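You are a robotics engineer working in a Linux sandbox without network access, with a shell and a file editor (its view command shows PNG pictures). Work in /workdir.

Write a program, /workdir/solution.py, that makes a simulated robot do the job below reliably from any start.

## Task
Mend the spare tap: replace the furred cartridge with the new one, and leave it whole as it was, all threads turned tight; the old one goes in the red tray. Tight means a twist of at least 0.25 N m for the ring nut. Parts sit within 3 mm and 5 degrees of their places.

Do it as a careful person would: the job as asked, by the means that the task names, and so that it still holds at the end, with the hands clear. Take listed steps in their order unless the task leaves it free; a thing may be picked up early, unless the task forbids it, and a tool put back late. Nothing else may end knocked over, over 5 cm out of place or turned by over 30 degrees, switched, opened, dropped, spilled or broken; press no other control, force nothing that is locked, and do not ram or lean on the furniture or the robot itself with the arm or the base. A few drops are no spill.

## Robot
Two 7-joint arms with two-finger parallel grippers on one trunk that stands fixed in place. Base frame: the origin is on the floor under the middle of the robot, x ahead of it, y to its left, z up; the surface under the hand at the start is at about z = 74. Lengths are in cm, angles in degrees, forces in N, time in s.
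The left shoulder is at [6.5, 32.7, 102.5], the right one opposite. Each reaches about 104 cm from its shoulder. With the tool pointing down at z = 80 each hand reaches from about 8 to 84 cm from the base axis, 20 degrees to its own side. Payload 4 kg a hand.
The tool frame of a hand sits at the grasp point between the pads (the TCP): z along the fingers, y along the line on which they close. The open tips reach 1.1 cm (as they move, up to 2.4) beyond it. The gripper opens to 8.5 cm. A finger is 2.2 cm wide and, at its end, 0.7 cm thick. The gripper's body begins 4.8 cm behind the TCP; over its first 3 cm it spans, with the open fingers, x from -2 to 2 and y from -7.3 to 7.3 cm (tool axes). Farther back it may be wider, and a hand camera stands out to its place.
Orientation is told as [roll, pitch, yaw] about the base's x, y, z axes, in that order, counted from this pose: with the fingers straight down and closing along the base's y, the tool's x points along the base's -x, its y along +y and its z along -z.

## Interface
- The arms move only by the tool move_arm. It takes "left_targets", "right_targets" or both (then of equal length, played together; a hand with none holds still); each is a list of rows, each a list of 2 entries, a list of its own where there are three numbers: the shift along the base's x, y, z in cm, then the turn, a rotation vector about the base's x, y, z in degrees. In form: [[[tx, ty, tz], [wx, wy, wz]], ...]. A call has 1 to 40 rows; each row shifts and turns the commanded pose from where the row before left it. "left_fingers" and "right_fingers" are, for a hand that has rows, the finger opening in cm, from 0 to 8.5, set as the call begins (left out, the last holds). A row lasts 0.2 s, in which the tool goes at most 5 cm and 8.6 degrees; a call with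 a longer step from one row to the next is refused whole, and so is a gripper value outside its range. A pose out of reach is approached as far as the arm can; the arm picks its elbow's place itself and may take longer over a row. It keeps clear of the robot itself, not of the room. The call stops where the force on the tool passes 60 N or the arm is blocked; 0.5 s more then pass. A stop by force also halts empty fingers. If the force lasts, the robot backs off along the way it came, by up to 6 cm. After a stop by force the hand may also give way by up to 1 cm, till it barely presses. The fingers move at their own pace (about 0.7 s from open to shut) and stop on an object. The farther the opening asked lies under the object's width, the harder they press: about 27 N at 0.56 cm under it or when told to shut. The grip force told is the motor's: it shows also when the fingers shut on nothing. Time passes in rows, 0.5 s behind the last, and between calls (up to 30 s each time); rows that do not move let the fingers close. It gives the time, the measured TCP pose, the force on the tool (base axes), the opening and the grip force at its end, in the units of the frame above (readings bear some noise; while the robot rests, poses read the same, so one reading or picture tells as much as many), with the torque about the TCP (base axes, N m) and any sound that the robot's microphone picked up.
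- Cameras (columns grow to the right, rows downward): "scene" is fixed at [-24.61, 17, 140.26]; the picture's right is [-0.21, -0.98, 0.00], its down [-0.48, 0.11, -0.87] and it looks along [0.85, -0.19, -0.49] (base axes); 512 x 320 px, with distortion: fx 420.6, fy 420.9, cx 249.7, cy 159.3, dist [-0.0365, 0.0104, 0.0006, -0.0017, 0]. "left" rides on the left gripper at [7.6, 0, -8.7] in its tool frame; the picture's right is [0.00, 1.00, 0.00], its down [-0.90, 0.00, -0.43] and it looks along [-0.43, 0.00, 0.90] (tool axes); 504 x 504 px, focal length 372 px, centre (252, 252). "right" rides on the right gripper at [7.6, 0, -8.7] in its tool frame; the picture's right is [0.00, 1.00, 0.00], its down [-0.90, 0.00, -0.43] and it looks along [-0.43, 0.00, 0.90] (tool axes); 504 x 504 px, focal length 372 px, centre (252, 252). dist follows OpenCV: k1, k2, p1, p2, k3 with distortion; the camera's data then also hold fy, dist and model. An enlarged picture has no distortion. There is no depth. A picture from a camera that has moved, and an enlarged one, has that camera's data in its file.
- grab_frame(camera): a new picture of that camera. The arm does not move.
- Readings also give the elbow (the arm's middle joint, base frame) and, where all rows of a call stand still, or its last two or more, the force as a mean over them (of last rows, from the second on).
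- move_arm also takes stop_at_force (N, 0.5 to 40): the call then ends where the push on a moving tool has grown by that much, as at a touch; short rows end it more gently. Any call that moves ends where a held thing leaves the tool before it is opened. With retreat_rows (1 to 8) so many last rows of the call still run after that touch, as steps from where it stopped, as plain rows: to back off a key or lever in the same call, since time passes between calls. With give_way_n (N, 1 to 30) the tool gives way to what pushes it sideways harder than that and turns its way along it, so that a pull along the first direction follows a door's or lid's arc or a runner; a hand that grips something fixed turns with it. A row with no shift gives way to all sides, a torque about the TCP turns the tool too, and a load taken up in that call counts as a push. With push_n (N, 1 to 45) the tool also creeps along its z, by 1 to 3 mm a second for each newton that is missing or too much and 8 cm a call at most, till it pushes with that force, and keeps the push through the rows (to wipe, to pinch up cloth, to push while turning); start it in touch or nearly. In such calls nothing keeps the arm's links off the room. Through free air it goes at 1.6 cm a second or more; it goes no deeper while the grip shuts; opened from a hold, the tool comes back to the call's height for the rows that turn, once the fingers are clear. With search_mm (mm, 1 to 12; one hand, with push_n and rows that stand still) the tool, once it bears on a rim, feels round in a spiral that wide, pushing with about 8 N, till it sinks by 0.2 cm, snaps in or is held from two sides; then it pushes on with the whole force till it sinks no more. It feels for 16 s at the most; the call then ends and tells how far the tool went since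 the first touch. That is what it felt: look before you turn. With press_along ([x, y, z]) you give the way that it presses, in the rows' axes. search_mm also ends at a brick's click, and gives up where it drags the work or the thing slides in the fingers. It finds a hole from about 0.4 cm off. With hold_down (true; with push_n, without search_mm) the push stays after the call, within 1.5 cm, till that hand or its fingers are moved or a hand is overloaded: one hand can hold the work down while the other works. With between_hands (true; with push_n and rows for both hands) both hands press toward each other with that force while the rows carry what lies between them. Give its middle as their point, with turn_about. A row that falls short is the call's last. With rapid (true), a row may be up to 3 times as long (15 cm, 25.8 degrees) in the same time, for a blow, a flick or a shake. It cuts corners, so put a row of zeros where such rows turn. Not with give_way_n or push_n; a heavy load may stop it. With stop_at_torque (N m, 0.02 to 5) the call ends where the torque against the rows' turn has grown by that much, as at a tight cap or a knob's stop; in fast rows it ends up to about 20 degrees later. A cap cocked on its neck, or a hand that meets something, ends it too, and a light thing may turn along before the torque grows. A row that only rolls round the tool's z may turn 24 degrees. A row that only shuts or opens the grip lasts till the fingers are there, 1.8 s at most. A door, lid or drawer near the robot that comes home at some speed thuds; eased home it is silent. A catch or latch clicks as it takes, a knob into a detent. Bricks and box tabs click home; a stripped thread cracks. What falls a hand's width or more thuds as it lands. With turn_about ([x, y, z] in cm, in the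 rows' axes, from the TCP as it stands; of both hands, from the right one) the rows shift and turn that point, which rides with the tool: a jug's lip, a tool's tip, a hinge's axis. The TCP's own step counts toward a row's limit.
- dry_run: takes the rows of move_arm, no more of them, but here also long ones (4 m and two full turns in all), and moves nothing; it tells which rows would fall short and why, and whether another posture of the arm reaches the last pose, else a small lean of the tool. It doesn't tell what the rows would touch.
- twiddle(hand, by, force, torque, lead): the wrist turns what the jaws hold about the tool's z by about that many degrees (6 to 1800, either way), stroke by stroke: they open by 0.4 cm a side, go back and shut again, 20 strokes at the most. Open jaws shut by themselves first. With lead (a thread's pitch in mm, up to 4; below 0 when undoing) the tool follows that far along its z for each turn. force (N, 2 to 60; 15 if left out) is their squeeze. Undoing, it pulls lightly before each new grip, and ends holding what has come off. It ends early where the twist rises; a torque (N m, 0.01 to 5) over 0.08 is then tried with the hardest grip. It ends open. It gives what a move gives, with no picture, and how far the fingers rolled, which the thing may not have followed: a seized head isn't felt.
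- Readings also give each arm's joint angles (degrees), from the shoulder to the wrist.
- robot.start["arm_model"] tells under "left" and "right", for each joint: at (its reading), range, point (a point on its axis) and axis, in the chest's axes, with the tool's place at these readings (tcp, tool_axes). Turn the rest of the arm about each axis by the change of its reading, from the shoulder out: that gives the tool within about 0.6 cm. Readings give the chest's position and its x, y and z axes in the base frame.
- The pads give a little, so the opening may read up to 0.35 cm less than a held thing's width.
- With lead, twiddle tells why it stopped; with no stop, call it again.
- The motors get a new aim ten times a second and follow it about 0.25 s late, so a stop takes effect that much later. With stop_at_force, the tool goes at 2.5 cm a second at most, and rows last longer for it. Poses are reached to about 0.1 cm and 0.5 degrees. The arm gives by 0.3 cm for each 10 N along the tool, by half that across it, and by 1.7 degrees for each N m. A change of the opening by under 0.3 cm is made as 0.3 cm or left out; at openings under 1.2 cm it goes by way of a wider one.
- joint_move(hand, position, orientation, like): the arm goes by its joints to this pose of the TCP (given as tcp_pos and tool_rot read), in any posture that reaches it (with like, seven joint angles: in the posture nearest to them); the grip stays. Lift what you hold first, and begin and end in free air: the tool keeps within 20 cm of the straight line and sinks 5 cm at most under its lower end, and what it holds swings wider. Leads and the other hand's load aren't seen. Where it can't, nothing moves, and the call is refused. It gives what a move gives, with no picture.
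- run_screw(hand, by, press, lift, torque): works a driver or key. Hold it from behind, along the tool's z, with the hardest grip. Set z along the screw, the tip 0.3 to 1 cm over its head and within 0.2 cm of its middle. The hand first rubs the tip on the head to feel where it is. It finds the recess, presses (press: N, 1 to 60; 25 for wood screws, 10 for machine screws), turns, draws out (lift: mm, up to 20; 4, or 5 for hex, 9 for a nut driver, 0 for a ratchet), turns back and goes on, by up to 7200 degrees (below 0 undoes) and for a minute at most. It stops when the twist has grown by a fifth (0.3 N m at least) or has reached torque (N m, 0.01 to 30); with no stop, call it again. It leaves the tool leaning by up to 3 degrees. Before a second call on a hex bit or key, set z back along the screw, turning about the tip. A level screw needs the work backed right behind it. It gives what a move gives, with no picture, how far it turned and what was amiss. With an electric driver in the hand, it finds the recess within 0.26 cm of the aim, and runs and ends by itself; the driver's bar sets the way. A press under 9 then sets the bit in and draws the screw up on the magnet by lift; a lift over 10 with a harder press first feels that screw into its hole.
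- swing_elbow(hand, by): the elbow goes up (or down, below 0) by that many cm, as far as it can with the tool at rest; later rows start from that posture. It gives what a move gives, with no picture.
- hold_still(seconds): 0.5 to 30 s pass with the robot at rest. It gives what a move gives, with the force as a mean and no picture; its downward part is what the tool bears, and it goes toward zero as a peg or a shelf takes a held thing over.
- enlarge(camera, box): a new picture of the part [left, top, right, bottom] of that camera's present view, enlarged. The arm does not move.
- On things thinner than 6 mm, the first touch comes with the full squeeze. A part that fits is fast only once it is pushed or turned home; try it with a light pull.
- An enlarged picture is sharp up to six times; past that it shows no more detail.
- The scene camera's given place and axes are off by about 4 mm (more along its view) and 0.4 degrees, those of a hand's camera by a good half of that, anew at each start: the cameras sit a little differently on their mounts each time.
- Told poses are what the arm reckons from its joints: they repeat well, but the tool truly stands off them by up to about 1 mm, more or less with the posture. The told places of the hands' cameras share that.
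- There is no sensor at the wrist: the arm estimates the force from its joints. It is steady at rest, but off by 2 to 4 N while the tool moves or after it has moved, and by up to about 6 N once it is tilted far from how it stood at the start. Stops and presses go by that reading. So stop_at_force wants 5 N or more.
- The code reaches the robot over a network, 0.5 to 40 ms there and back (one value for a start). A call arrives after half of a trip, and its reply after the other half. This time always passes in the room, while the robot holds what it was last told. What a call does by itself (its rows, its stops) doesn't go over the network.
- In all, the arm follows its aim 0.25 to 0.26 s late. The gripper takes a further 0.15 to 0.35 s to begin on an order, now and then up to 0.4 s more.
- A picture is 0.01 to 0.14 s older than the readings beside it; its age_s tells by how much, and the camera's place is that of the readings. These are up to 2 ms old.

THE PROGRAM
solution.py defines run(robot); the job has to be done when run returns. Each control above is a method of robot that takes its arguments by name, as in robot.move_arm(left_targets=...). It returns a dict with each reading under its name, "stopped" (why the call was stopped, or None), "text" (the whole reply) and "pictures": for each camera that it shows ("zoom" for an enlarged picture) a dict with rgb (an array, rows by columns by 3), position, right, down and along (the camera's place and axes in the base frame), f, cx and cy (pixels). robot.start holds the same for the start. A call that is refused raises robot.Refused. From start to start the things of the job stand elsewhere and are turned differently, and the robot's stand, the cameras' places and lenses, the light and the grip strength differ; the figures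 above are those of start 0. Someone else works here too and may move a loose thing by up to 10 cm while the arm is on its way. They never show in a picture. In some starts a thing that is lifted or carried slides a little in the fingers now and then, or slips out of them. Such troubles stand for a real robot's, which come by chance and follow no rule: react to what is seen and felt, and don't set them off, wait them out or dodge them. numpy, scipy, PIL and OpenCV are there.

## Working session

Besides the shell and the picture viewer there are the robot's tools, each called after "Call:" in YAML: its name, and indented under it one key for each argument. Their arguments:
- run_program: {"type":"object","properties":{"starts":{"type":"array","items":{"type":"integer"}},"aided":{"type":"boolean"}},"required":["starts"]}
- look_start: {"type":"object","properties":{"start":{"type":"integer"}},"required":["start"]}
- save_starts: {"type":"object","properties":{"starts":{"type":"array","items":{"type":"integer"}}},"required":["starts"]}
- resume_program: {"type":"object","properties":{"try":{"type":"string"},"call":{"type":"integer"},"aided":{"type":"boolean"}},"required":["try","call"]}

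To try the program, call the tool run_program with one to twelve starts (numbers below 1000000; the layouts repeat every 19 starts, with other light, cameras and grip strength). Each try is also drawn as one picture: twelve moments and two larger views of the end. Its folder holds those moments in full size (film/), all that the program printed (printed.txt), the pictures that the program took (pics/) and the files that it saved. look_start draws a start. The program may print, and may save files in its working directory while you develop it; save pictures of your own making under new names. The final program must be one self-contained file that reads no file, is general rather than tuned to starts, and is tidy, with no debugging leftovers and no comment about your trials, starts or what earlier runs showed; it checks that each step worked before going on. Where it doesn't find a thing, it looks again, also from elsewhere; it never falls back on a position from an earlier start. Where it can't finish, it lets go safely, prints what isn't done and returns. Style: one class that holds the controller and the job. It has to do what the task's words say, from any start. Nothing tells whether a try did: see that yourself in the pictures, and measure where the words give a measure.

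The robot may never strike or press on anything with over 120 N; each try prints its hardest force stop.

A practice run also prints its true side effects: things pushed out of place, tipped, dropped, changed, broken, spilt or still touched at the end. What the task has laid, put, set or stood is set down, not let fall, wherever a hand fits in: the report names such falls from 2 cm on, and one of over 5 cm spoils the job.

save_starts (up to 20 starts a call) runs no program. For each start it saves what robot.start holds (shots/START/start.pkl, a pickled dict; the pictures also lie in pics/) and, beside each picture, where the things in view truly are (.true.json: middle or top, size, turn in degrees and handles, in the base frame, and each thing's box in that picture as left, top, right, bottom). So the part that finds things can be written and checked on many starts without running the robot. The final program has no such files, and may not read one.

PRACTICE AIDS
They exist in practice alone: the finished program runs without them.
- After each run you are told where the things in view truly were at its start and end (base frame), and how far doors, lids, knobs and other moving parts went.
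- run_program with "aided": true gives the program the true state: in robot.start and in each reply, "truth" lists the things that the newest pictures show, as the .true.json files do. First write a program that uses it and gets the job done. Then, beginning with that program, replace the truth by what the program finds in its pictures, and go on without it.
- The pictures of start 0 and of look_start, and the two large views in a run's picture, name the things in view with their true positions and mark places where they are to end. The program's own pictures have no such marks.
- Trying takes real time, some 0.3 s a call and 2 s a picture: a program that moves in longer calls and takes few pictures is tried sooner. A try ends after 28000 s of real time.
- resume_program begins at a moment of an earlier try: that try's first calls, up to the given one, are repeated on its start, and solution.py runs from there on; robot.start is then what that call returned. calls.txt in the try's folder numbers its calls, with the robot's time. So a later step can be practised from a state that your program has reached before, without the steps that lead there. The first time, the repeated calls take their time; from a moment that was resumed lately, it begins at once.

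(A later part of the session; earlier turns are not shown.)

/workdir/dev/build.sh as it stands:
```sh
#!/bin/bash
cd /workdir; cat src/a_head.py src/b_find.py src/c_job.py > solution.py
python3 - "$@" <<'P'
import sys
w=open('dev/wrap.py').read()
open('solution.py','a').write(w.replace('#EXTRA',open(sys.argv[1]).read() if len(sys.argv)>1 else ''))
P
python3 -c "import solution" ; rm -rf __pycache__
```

```bash
cd /workdir && sed -n 420,900p src/c_job.py; cat tmp/t17.py
```

```text
        if name not in self.places:
            return False
        middle = carried(self.places[name], 2 * Z)
        return apart(middle, self.tap[:3, 3]) < 3 and middle[2] > TABLE + 7

    def make_view(self, picture, hand):
        """A picture with its camera, colour masks and edges. Notes where it shows bare table."""
        rgb = np.ascontiguousarray(picture["rgb"])
        centre = np.array([picture["cx"], picture["cy"]]) - 0.5
        if np.any(picture.get("dist")):
            lens = np.array([[picture["f"], 0, centre[0]], [0, picture["f"], centre[1]], [0, 0, 1]])
            rgb = cv2.undistort(rgb, lens, np.array(picture["dist"], float))
        view = Record(camera=self.tool(hand) @ self.mounts[hand], focal=picture["f"], centre=centre,
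                      size=rgb.shape[:2], tensor=edge_tensor(rgb))
        view.masks = colour_masks(rgb, view.tensor)
        fingers = [carried(self.tool(hand), piece) for piece in finger_pieces(self.reading[f"{hand}_finger_gap"])]
        view.clear = (~grown(covered(view, fingers), 5)).astype(np.float32)
        free = (view.clear > 0) & ~grown(silhouette(view, self.things()), 7)
        rays = GRID + TABLE * Z - view.camera[:3, 3]
        steep = np.hypot(rays[..., 0], rays[..., 1]) < -rays[..., 2]
        seen = (rectified(view, free, TABLE) > 0.99) & (rays @ view.camera[:3, 2] > 1) & (steep | self.ground)
        bare = cv2.medianBlur(view.masks["table"].astype(np.uint8), 7)
        self.ground[seen] = rectified(view, bare, TABLE)[seen] > 0.5
        self.once_bare |= self.ground
        view.extent = depth_in(depth_in(~self.once_bare) < 30) > 25
        view.once_bare = sampled(depth_in(self.once_bare), project(PLAN, back_project(view, TABLE))) > 2
        view.backdrop = backdrop(view, free)
        for grey in ("steel", "furred"):
            view.masks[grey] &= ~view.backdrop
        return view

    def look(self):
        self.call("grab_frame", camera=self.hand)
        return self.make_view(self.reading["pictures"][self.hand], self.hand)

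    def survey_poses(self):
        """High viewpoints that together cover the table before the robot."""
        side = SIDE[self.hand]
        return [tool_pose((x, y * side, TABLE + 34), yaw * side)
                for x, y, yaw in ((42, -2, 45), (48, -8, 90), (56, 8, 180), (44, 18, 250), (36, 8, 180), (58, 18, 90))]

    def survey(self):
        """Finds the tap, the tray and the new cartridge, and picks the arm that reaches them best."""
        best = {}

        def take_in(views):
            for view in views:
                self.tap = find_tap(view) if self.tap is None else self.tap
            others = [] if self.tap is None else assembled(self.tap, WHOLE_TAP)
            for view, name in product(views, ("tray", "new cartridge")):
                for found in table_matches(view, name, others):
                    rating = found.score + found.sight
                    if min(found.support, found.colour, found.sight) > 0.4 and rating > best.get(name, 0):
                        best[name], self.places[name] = rating, found.pose
            return self.tap is not None and len(best) == 2

        complete = take_in([self.make_view(self.robot.start["pictures"][hand], hand) for hand in SIDE])
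        if not complete:
            self.hand = "left"
            self.clear_arm()
            self.hand = "right"
            for pose in self.survey_poses():
                self.visit(pose)
                if take_in([self.look()]):
                    break
            else:
                raise RuntimeError("the tap, the tray or the new cartridge was not found")
        points = [self.tap[:3, 3]] + [pose[:3, 3] for pose in self.places.values()]
        worker, idle = sorted(SIDE, key=lambda hand: max(apart(point, self.shoulder(hand)) for point in points))
        self.hand = idle
        self.clear_arm()
        self.hand = worker
        self.places.update(assembled(self.tap, ["old cartridge", "ring nut", "lever"]))

    def sight_tap(self):
        """Fits the whole tap in a new picture, to refine its place and the camera's mounting."""
        view, others = self.look(), self.things(without=WHOLE_TAP)
        tap, _ = fit_edges(view, assembled(self.tap, WHOLE_TAP), [X, Y], [4 * Z], others)
        tap, support = fit_edges(view, assembled(tap, WHOLE_TAP), [0.3 * X, 0.3 * Y, 1.1 * view.camera[:3, 2]],
                                 [1.5 * Z], others, rounds=5)
        if support > 0.35:
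            point = carried(inverse(view.camera), carried(tap, 11 * Z))
            self.sightings.append((self.tool() @ self.told_mounts[self.hand], point, bearing(tap[:, 0])))
            self.solve_sightings()

    def solve_sightings(self):
        """Least squares for the error in the camera's mounting (six figures) and the tap's axis (two)."""
        rows = [np.diag([4, 4, 2, 230, 230, 230, 0, 0])]
        values = [np.zeros(8)]
        for camera, point, _ in self.sightings:
            axes, ray = camera[:3, :3], camera[:3, :3] @ point / np.linalg.norm(point)
            weight = 50 * np.eye(3) - 38 * np.outer(ray, ray)
            rows.append(weight @ np.hstack([axes, axes @ np.cross(np.eye(3), point).T, -np.eye(3)[:, :2]]))
            values.append(weight @ ((TABLE + 11) * Z - carried(camera, point)))
        solution = np.linalg.lstsq(np.vstack(rows), np.concatenate(values), rcond=None)[0]
        self.mounts[self.hand] = self.told_mounts[self.hand] @ frame(solution[:3], np.degrees(solution[3:6]))
        self.tap = frame((*solution[6:], TABLE), bearing(sum(heading(yaw) for _, _, yaw in self.sightings)) * Z)
        self.places.update(assembled(self.tap, ["old cartridge", "ring nut", "lever"]))

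    def measure_tap(self):
        """Looks at the tap from three sides, which also shows how the camera sits on the hand."""
        middle = bearing(self.tap[:3, 3] - self.shoulder()) + 180
        for turn in (-110, 0, 110, 55, -55):
            self.visit(tool_pose(self.tap[:3, 3] + 21 * Z, middle + turn * SIDE[self.hand]))
            self.sight_tap()
            if len(self.sightings) == 3:
                return
        raise RuntimeError("the tap could not be measured")

    def recognise(self, name):
        """Looks for a thing in a new picture, first where it is expected. Returns whether it was seen."""
        view, others = self.look(), self.things(without=(name, "tray"))
        searches = [lambda: [match(view, name, self.places[name], others)], lambda: table_matches(view, name, others)]
        if name in PARTS:
            searches.insert(0 if self.on_tap(name) else 2, lambda: tap_matches(view, name, self.tap, others))
        matches = []
        for search in searches:
            matches += search()
            if any(map(is_plain, matches)) and not self.wary:
                break
        found = best_match(view, name, matches, others)
        self.note("find", name, found)
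        if found:
            self.places[name] = found.pose
        return found is not None

    def follow(self, name):
        """Checks in a new picture that a loose part is still in its place. Returns the small change that is seen."""
        before = self.places[name]
        found = match(self.look(), name, before, self.things(without=(name, "tray")))
        near = apart(found.pose[:3, 3], before[:3, 3]) < 0.5
        self.note("find", name, found)
        require(found.score > (1.35 if near else 1.9), "it is no longer where it was seen")
        self.places[name] = found.pose
        require(apart(found.pose[:3, 3], before[:3, 3]) < 1.3, "it has moved")
        return found.pose @ inverse(before)

    def middle(self, name):
        return carried(self.places[name], 1.5 * Z)

    def locate(self, name):
        """Looks for a thing where it last was, then all around, until it is seen from close above."""
        last = self.middle(name)
        targets = [(last, TABLE + 32), (self.tap[:3, 3] + 9 * Z, TABLE + 23)]
        wider = [self.viewpoint(point, height, range(turn - 20, turn + 21, 20))
                 for point, height in targets for turn in (0, 120, 240)]
        searches = [self.viewpoint(last, self.cruise()), *wider, *self.survey_poses()]
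        for _ in range(20):
            if not searches:
                break
            self.visit(searches.pop(0))
            if self.recognise(name):
                offset = carried(inverse(self.tool()), self.middle(name))
                if np.hypot(*offset[:2]) < 3.5 and self.aim[2, 3] < self.cruise() + 1:
                    return
                searches.insert(0, self.viewpoint(self.middle(name), self.cruise()))
        raise RuntimeError(f"the {name} was not found")

    def measure_grip(self):
        """Finds how the held part sits in the fingers: as before, which is likeliest, or slid, or swung."""
        view, tool, name = self.look(), self.tool(), self.held
        view.clear = 1 - covered(view, [carried(tool, PALM)]).astype(np.float32)
        before, closing = tool @ self.grip, tool[:3, 1]
        across, along = np.cross(closing, before[:3, 2]), before[:3, 2]
        spins = [along] * (name == "lever")
        slid, _ = fit_edges(view, [(name, before)], [0.7 * across, 0.9 * along], [14 * spin for spin in spins])
        swung, _ = fit_edges(view, [(name, before)], [0.5 * across, 0.5 * along],
                             [14 * closing] + [6 * spin for spin in spins], rounds=5)
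        fits = [fit_edges(view, [(name, pose)], 0.12 * np.array([across, along, closing]), [2 * spin for spin in spins])
                for pose in (before, slid, swung)]
        pose, support = fits[np.argmax(np.array([support for _, support in fits]) + (0.05, 0.0, -0.02))]
        self.note("grip", name, pose, support)
        if support > 0.35:
            self.grip = inverse(tool) @ pose

    # ------------------------------------------------------------ handling

    def grips(self, name):
        return abs(self.told("finger_gap") - PARTS[name].width) < 0.45

    def check_hold(self):
        """Ends the attempt if the held part is gone; it will be looked for under the hand."""
        name = self.held
        if name and ("left the tool" in (self.reading["stopped"] or "") or not self.grips(name)):
            self.let_go()
            pose = self.places[name]
            self.places[name] = frame((*pose[:2, 3], TABLE + SEAT[name] * self.on_tap(name)), bearing(pose[:, 0]) * Z)
            raise InterruptedError("it slipped out of the fingers")

    def close_on(self, name):
        self.set_fingers(0)
        if not self.grips(name):
            self.set_fingers(PARTS[name].opening)
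            raise InterruptedError("the fingers did not close on it")
        self.held, self.grip = name, inverse(self.tool()) @ self.places.pop(name)
        self.grip[1, 3] = 0
        self.placed.discard(name)

    def let_go(self, narrowly=False):
        """Opens the fingers; opened narrowly, they keep a tipping part from rolling away."""
        name, self.held = self.held, None
        self.places[name] = self.tool() @ self.grip
        self.set_fingers(PARTS[name].width + 0.8 if narrowly else PARTS[name].opening)

    def take(self, name, goals):
        """Takes a part and lifts it free, checking on the way down that it is still there."""
        on_tap, grasp = self.on_tap(name), self.choose_grasp(name, goals)
        self.setbacks.append((grasp, 3))
        hover = max(carried(self.places[name], outline(name))[:, 2].max() + 2.2 - grasp[2, 3], 1.5)
        self.reach(shifted(grasp, hover * Z), fingers=PARTS[name].opening)
        for _ in range(1 if on_tap else 2):
            grasp = grasp if on_tap else self.follow(name) @ grasp
            require(self.move(grasp, step=0.5, stop_at_force=12), "the fingers met something")
        if on_tap:
            self.settle_on(grasp)
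        self.close_on(name)
        self.setbacks.pop()
        if on_tap and name == "ring nut":
            self.unscrew()
        self.rise(1.5, step=0.1 if on_tap else 0.3)

    def hold_over(self, goal, height):
        """Brings the held part over a goal and lines it up with it."""
        self.reach(shifted(goal, height * Z) @ inverse(self.grip))
        self.measure_grip()
        target = shifted(goal, height * Z) @ inverse(self.grip)
        require(self.move(target), "the way is blocked")
        self.settle_on(target)

    def height_over(self, goal):
        return (self.tool() @ self.grip)[2, 3] - goal[2, 3]

    def lower(self, goal, slack):
        """Lowers the held part, slowly from this height over the goal on. Returns whether it came to rest."""
        gap = self.height_over(goal)
        if gap > slack + 0.1 and not self.rise(slack - gap, step=0.5, stop_at_force=8):
            return True
        return not self.rise(-min(gap, slack) - 1.4, step=0.08, stop_at_force=6)

    def set_down(self, goal):
        """Stands the held part at the goal and draws the hand back."""
        self.hold_over(goal, 3.0)
        borne = self.lower(goal, 0.5)
        self.note("setdown", self.height_over(goal))
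        if not borne or self.height_over(goal) > 1.1:
            self.unfit |= grown(silhouette(PLAN, [(self.held, goal)]), 4)
            raise InterruptedError("it found no proper footing")
        name, sideways = self.held, self.held_sideways(goal)
        self.let_go(narrowly=sideways)
        self.places[name] = goal
        self.move(backed_off(self.aim, sideways), step=0.5, stop_at_force=9)

    def pass_over(self, goal):
        """Carries the held part to a place high over the goal, from where the camera sees it."""
        tool = goal @ inverse(self.grip)
        self.reach(shifted(tool, (self.cruise() - tool[2, 3]) * Z))

    def park(self):
        """Stands the held part on a place of the table that is seen to be free."""
        for _ in range(3):
            goal = self.choose_goal(self.parking_goals(self.held))
            self.pass_over(goal)
            self.look()
            if share(self.ground, grown(silhouette(PLAN, [(self.held, goal)]), 4)) > 0.93:
                break
        self.set_down(goal)

    def lay_in_tray(self):
        """Stands the held cartridge in the middle of the tray."""
        for _ in range(4):
            tray, goal = self.places["tray"], self.choose_goal(self.tray_goals(self.held))
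            self.pass_over(goal)
            if not self.recognise("tray"):
                self.locate("tray")
            elif apart(self.places["tray"][:3, 3], tray[:3, 3]) < 2:
                return self.set_down(self.choose_goal(self.tray_goals(self.held)))
        raise InterruptedError("the tray does not stay in its place")

    def insert(self, rest):
        """Lowers the held part onto the tap until it rests this far over its seat, feeling its way if need be."""
        name = self.held
        goal, entry = self.choose_goal(self.tap_goals(name)), PARTS[name].entry
        resting_pose = shifted(goal, rest * Z)
        for attempt in range(4):
            self.hold_over(goal, entry + (3.2 if name == "ring nut" else 0.9))
            self.lower(resting_pose, entry + 0.3 - rest)
            self.note("insert", name, self.height_over(resting_pose))
            if attempt and self.height_over(resting_pose) > 0.4:
                self.call("move_arm", **{f"{self.hand}_targets": [STILL] * 3},
                          push_n=9, search_mm=5, press_along=[0, 0, -1])
                self.check_hold()
                self.note("search", name, self.height_over(resting_pose))
            if self.height_over(resting_pose) < 0.4:
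                return
        raise InterruptedError("it does not go onto the tap")

    # ------------------------------------------------------------ the thread

    def stroke(self, angle, **options):
        """Turns the tool about the tap's axis, following the thread. Returns how far it turned."""
        start, axis = self.twist(self.aim), self.tap[:3, 3]
        climb = PITCH * angle / 360 if self.held else 0.0
        self.move(frame(axis + climb * Z, angle * Z) @ frame(-axis) @ self.aim, roll=angle, **options)
        self.note("stroke", angle, self.twist(self.aim) - start)
        return abs(self.twist(self.aim) - start)

    def room_to_turn(self, way):
        """How far the wrist can still turn anticlockwise (way 1) or clockwise (way -1), with that sign."""
        return way * WRIST_RANGE - self.twist(self.aim)

    def regrip_nut(self, way):
        """Turns the open hand back and takes the nut for a stroke this way."""
        nut = frame((*self.tap[:2, 3], max(self.places["ring nut"][2, 3], TABLE + SEAT["ring nut"])))
        point = carried(nut, (PARTS["ring nut"].tips + 2.3) * Z)
        self.move(tool_pose(point, tool_yaw(self.aim)))
        self.stroke(self.room_to_turn(-way), roll_step=20)
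        self.raise_elbow()
        self.settle_on(tool_pose(point, tool_yaw(self.aim)))
        self.places["ring nut"] = nut
        self.close_on("ring nut")

    def comes_off(self):
        """Tries the held nut with a light pull."""
        start = self.tool()[2, 3]
        self.rise(0.4, step=0.1)
        free = self.tool()[2, 3] - start > 0.15
        self.note("pull", self.tool()[2, 3] - start)
        if not free:
            self.rise(-0.4)
        return free

    def unscrew(self):
        """Turns the held nut until it lifts off."""
        for _ in range(12):
            if self.comes_off():
                return
            self.let_go()
            self.regrip_nut(1)
            self.stroke(self.room_to_turn(1), roll_step=15)
        raise RuntimeError("the ring nut does not come off")

    def resistance(self):
        """Turns the held nut on in short steps and lets it go. Returns the greatest twist that it bore at rest."""
        loaded = []
        for _ in range(3):
            self.stroke(-FEELING_TURN / 3, roll_step=1.5)
            loaded.append(self.told("moment")[2])
        self.let_go()
        self.note("prove", max(loaded) - self.told("moment")[2], *[x - self.told("moment")[2] for x in loaded])
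        return max(loaded) - self.told("moment")[2]

    def screw_tight(self):
        """Runs the nut down its thread until it has resisted firmly in two grips running."""
        turned, firm = 0, 0
        for _ in range(18):
            self.regrip_nut(-1)
            if not firm:
                turned += self.stroke(self.room_to_turn(-1) + FEELING_TURN, roll_step=6, stop_at_torque=0.4)
            firm = firm + 1 if self.resistance() > FIRM_TWIST else 0
            if firm == 2:
                require(turned > 600, "it jammed before the end of its thread")
                return
        raise InterruptedError("it did not come tight")

    # ------------------------------------------------------------ the job

    def fit_cartridge(self):
        self.insert(rest=0.0)
        self.let_go()

    def fit_nut(self):
        self.insert(rest=0.45)
        self.let_go()
        self.screw_tight()

    def fit_lever(self):
        """Puts the lever on the stem and presses it home with the shut fingers."""
        self.insert(rest=0.2)
        self.let_go()
        above = tool_pose(self.tap[:3, 3] + PRESSING_HEIGHT * Z, tool_yaw(self.aim))
        require(self.move(above, step=1.0), "the way is blocked")
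        self.set_fingers(0)
        self.rise(-3.8, step=0.1, stop_at_force=28)
        snapped = "snap" in self.reading["text"]
        self.rise(3.0)
        require(snapped, "it did not snap on")

    def set_aside(self, name):
        """Whether a part is off the tap and in a place where it can stay."""
        known, _ = self.height_maps(name)
        room = clearances(known, np.eye(4)[None], footprint(name, self.places[name]))[0]
        return not self.on_tap(name) and (name in self.placed or room > 2)

    def in_tray(self, name):
        """Whether a part was put down and is seen to be within the tray."""
        if name not in self.placed:
            return False
        if not self.recognise("tray"):
            self.locate("tray")
        middle = carried(inverse(self.places["tray"]) @ self.places[name], 2.5 * Z)
        return abs(middle[0]) < 3.8 and abs(middle[1]) < 3.0 and middle[2] < 3.7

    def seated(self, name):
        """Whether a part was fitted and is seen to be on its seat."""
        seat = inverse(self.tap @ frame(SEAT[name] * Z)) @ self.places[name]
        aligned = tilt(seat) < 5 and (name != "lever" or abs(bearing(seat[:, 0])) < 3.5)
        return name in self.placed and aligned and apart(seat[:3, 3], (0, 0)) < 0.3 and abs(seat[2, 3]) < 0.5

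    def bring(self, name, goals, put, arrived):
        """Takes a part and puts it somewhere, as often as it takes until it is seen to have arrived."""
        self.wary, self.setbacks = False, []
        for attempt in range(TRIES):
            try:
                if self.held:
                    self.park()
                self.locate(name)
                if arrived(name):
                    return
                self.wary = attempt > 0
                if tilt(self.places[name]) > 10:
                    self.take(name, self.parking_goals(name))
                    self.park()
                else:
                    self.take(name, goals(name))
                    put()
                    self.placed.add(name)
            except (InterruptedError, self.robot.Refused) as trouble:
                print(f"The {name}: {trouble}; trying again.")
                self.wary = True
        raise RuntimeError(f"the {name} could not be brought to its place")

    def set_down_here(self):
        """Lowers the held part, with the tool pointing down, until it bears on what is under it, and lets go."""
        self.travel(tool_pose((*self.aim[:2, 3], self.cruise()), tool_yaw(self.aim)))
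        self.rise(TABLE - self.aim[2, 3], step=0.3, stop_at_force=8)
        self.let_go()

    def withdraw(self):
        """Sets down what is still held and takes the arm away."""
        for release in (self.park, self.set_down_here):
            with suppress(InterruptedError, self.robot.Refused):
                if self.held:
                    release()
        with suppress(InterruptedError, self.robot.Refused):
            self.clear_arm()

    def mend(self):
        """Does the job's steps in their order, and tells which are left if one cannot be done."""
        aside = (self.parking_goals, self.park, self.set_aside)
        into_tray = (self.tray_goals, self.lay_in_tray, self.in_tray)
        steps = [("find the things", self.survey),
                 ("measure the tap", self.measure_tap),
                 ("take the lever off", self.bring, "lever", *aside),
                 ("take the ring nut off", self.bring, "ring nut", *aside),
                 ("put the old cartridge in the tray", self.bring, "old cartridge", *into_tray),
                 ("put the new one in", self.bring, "new cartridge", self.tap_goals, self.fit_cartridge, self.seated),
                 ("screw the ring nut tight", self.bring, "ring nut", self.tap_goals, self.fit_nut, self.seated),
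                 ("push the lever on", self.bring, "lever", self.tap_goals, self.fit_lever, self.seated),
                 ("see that the old cartridge is still in the tray", self.bring, "old cartridge", *into_tray)]
        try:
            while steps:
                _, action, *arguments = steps[0]
                action(*arguments)
                steps.pop(0)
            print("The tap is mended.")
        except Exception as problem:
            print(f"Stopped: {problem}. Not done: {', '.join(step[0] for step in steps)}.")
        self.withdraw()


def run(robot):
    TapMender(robot).mend()
"""first lever parking: before / after"""
import sys,pickle,glob,time,os
def load(src):
    g={}; exec(''.join(open(f'/workdir/{src}/{f}.py').read() for f in('a_head','b_find','c_job')),g); return g
A,B=load('tmp/src_041'),load('src'); globals().update({k:v for k,v in B.items() if not k.startswith('__')})
runs=sorted(glob.glob('/workdir/runs/04[01]_start*'))[:19]; ims=[]
for run in runs:
    d=pickle.load(open(run+'/v06.pkl','rb')); ob=np.zeros(PLAN.size,bool); full=ob.copy()
    for f in sorted(glob.glob(run+'/v*.pkl')):
        g=np.unpackbits(pickle.load(open(f,'rb'))['ground']).reshape(PLAN.size)>0; full|=g
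        if f<=run+'/v06.pkl': ob|=g
    im=np.zeros((*PLAN.size,3),np.uint8); im[full]=(50,80,50); im[ob]=(90,150,90); out=os.path.basename(run)+' '+d['hand'][0]
    for G,col in((A,(80,80,255)),(B,(255,255,255))):
        s=G['TapMender'].__new__(G['TapMender']); s.hand=d['hand']; s.tap=d['tap']; s.places=dict(d['places']); s.held=None; s.grip=None; s.setbacks=[]
        s.ground=np.unpackbits(d['ground']).reshape(PLAN.size)>0; s.once_bare=ob; s.unfit=np.zeros(PLAN.size,bool); s.reading=d['r']; s.aims={h:s.tool(h) for h in SIDE}
        if G is A:
            for n,p in s.things(): im[silhouette(PLAN,[(n,p)])]=(200,120,40)
        g=s.choose_grasp('lever',s.parking_goals('lever')); s.held='lever'; s.grip=inverse(g)@s.places.pop('lever'); s.aims[s.hand]=g
        goal=s.choose_goal(s.parking_goals('lever')); T=goal@inverse(s.grip)
        im[silhouette(PLAN,[('lever',goal)])]=col
        a,b=project(PLAN,[goal[:3,3],carried(goal,(-15,0,0))]).round().astype(int); cv2.line(im,tuple(a.tolist()),tuple(b.tolist()),col,1)
        s.held=None; k,u=(clearances(m,T[None],hand_points(6.4))[0] for m in s.height_maps('lever'))
        out+=' | dyaw %4.0f tw %4.0f->%4.0f st %.1f k %.1f u %.1f'%(wrapped(bearing(goal[:,0])-bearing(s.tap[:,0])),s.twist(g),s.twist(T),s.strain(T),k,u)
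    print(out)
    c=project(PLAN,d['tap'][:3,3]).astype(int); ims.append(cv2.getRectSubPix(im,(280,280),(float(c[0]+20),float(c[1]))))
while len(ims)%5: ims.append(ims[0]*0)
cv2.imwrite('/workdir/tmp/a.png',np.vstack([np.hstack(ims[i:i+5]) for i in range(0,len(ims),5)]))
```

```bash
cd /workdir && time python3 tmp/t17.py; awk 'length($0)>120' src/*.py; cat dev/final.sh
```

```text
040_start64 r | dyaw   45 tw   10->  57 st 0.0 k 3.2 u 3.6 | dyaw   45 tw   10->  61 st 0.0 k 2.8 u 4.9
040_start65 l | dyaw  -45 tw   86->  24 st 0.0 k 3.0 u 6.1 | dyaw  -75 tw   86->  -4 st 0.0 k 2.9 u 8.3
040_start66 r | dyaw   60 tw   54-> 111 st 0.7 k 4.5 u 2.3 | dyaw   60 tw   54-> 111 st 0.7 k 4.5 u 2.3
040_start67 r | dyaw   59 tw   54-> 100 st 0.2 k 4.6 u 5.7 | dyaw  -61 tw   54-> -18 st 0.0 k 3.0 u 7.4
040_start68 r | dyaw  -15 tw   11-> -13 st 0.0 k 2.6 u 4.9 | dyaw  -15 tw   11-> -13 st 0.0 k 2.6 u 4.9
040_start69 l | dyaw   75 tw -100-> -40 st 0.0 k 2.6 u 5.2 | dyaw  -15 tw   80->  48 st 0.0 k 4.9 u 2.7
040_start70 r | dyaw  -45 tw   10-> -38 st 0.0 k 3.2 u 5.1 | dyaw  -15 tw   10-> -13 st 0.0 k 2.6 u 4.7
040_start71 l | dyaw   -0 tw  -47-> -58 st 0.0 k 2.9 u 2.4 | dyaw   -0 tw  -47-> -58 st 0.0 k 2.9 u 2.4
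040_start72 r | dyaw  -15 tw   11-> -12 st 0.0 k 5.3 u 5.6 | dyaw  -15 tw   11-> -12 st 0.0 k 5.3 u 5.6
040_start73 r | dyaw  -15 tw    4-> -18 st 0.0 k 2.6 u 4.9 | dyaw  -15 tw    4-> -18 st 0.0 k 2.6 u 4.9
040_start74 r | dyaw  104 tw    9-> 104 st 0.3 k 2.6 u 1.3 | dyaw  -76 tw    9-> -53 st 0.0 k 4.2 u 2.8
040_start75 r | dyaw  -15 tw    4-> -18 st 0.0 k 2.4 u 4.9 | dyaw  -15 tw    4-> -18 st 0.0 k 2.4 u 4.9
041_start76 l | dyaw  -75 tw   81->  13 st 0.0 k 7.2 u 3.7 | dyaw   45 tw  -99-> -58 st 0.0 k 2.7 u 2.0
041_start77 l | dyaw -165 tw -102->  82 st 0.0 k 3.7 u 6.0 | dyaw   45 tw   78-> 111 st 0.7 k 3.0 u 2.9
041_start78 l | dyaw   14 tw   82->  78 st 0.0 k 5.1 u 3.2 | dyaw   74 tw  -98-> -16 st 0.0 k 6.5 u 2.6
041_start79 l | dyaw  -75 tw   81->  -7 st 0.0 k 2.8 u 6.9 | dyaw   15 tw   81->  81 st 0.0 k 4.7 u 3.2
041_start80 l | dyaw   90 tw  -47->  33 st 0.7 k 2.9 u 6.0 | dyaw  -60 tw  -47->-120 st 1.5 k 2.4 u 6.2
041_start81 l | dyaw  -45 tw   86->  24 st 0.0 k 3.3 u 2.3 | dyaw  -75 tw   86->  -4 st 0.0 k 3.0 u 6.2
041_start82 r | dyaw  -75 tw   15-> -43 st 0.0 k 3.2 u 3.7 | dyaw  -15 tw   15-> -11 st 0.0 k 2.4 u 2.1
#!/bin/bash
cd /workdir; cat src/a_head.py src/b_find.py src/c_job.py | grep -v 'self\.note(' > solution.py
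python3 -c "import solution"; rm -rf __pycache__
real	0m50.530s
user	0m47.350s
sys	0m3.377s
```

View /workdir/tmp/a.png

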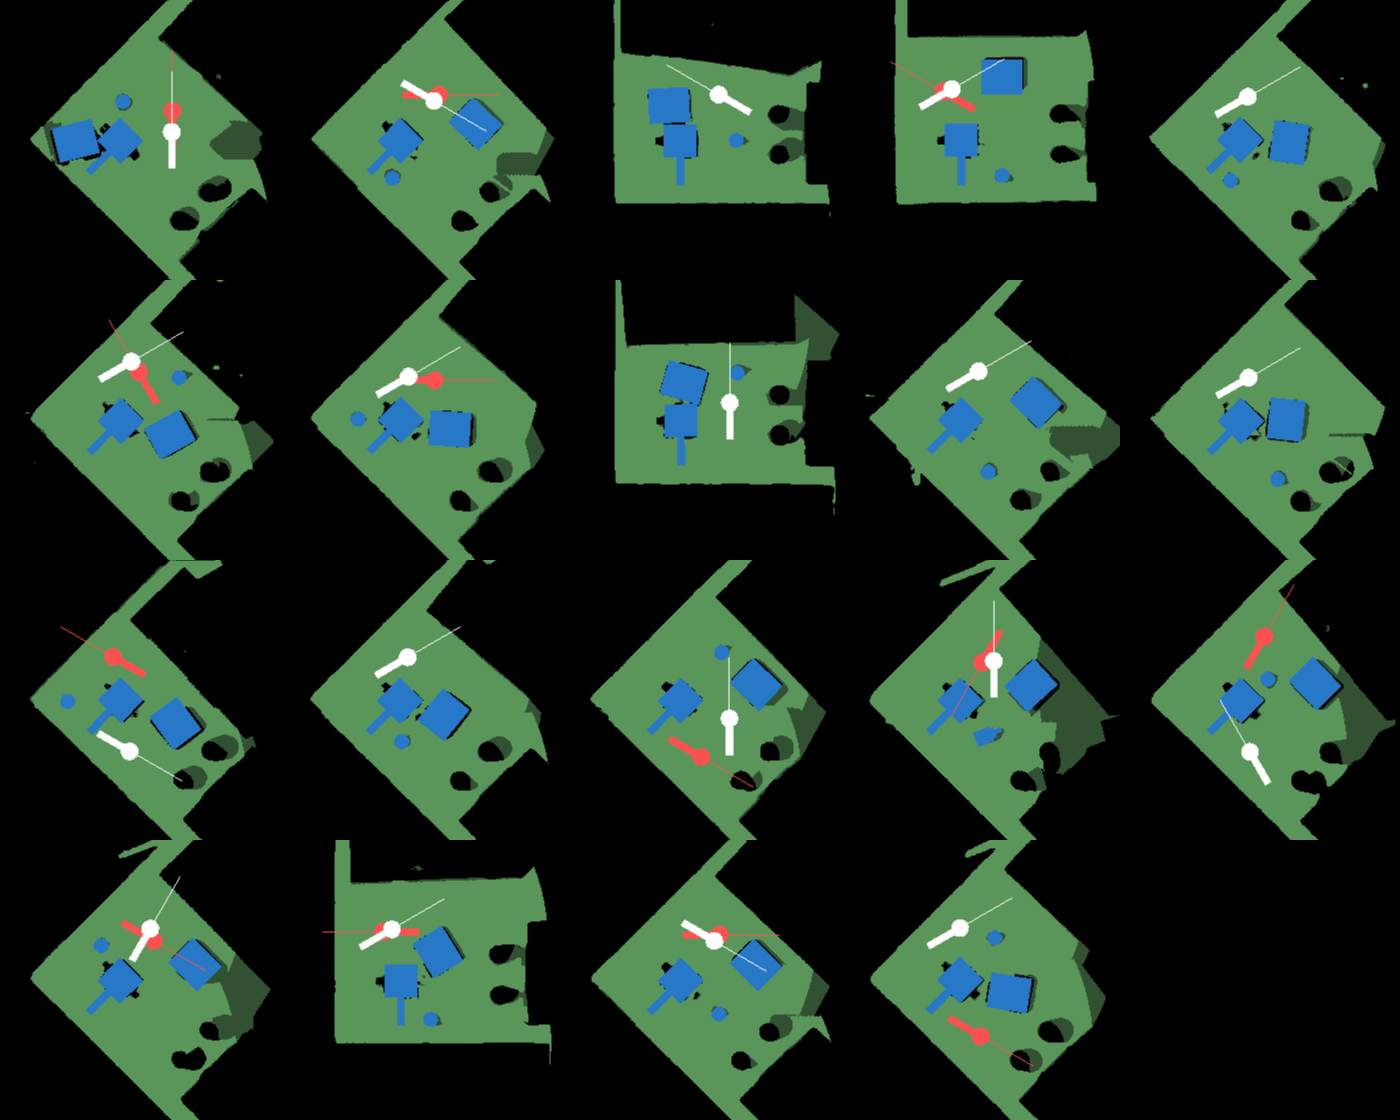

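```bash
cd /workdir && bash dev/build.sh && wc -l solution.py && rm -rf tmp/src_044 && cp -r src tmp/src_044
```

```text
1451 solution.py
```

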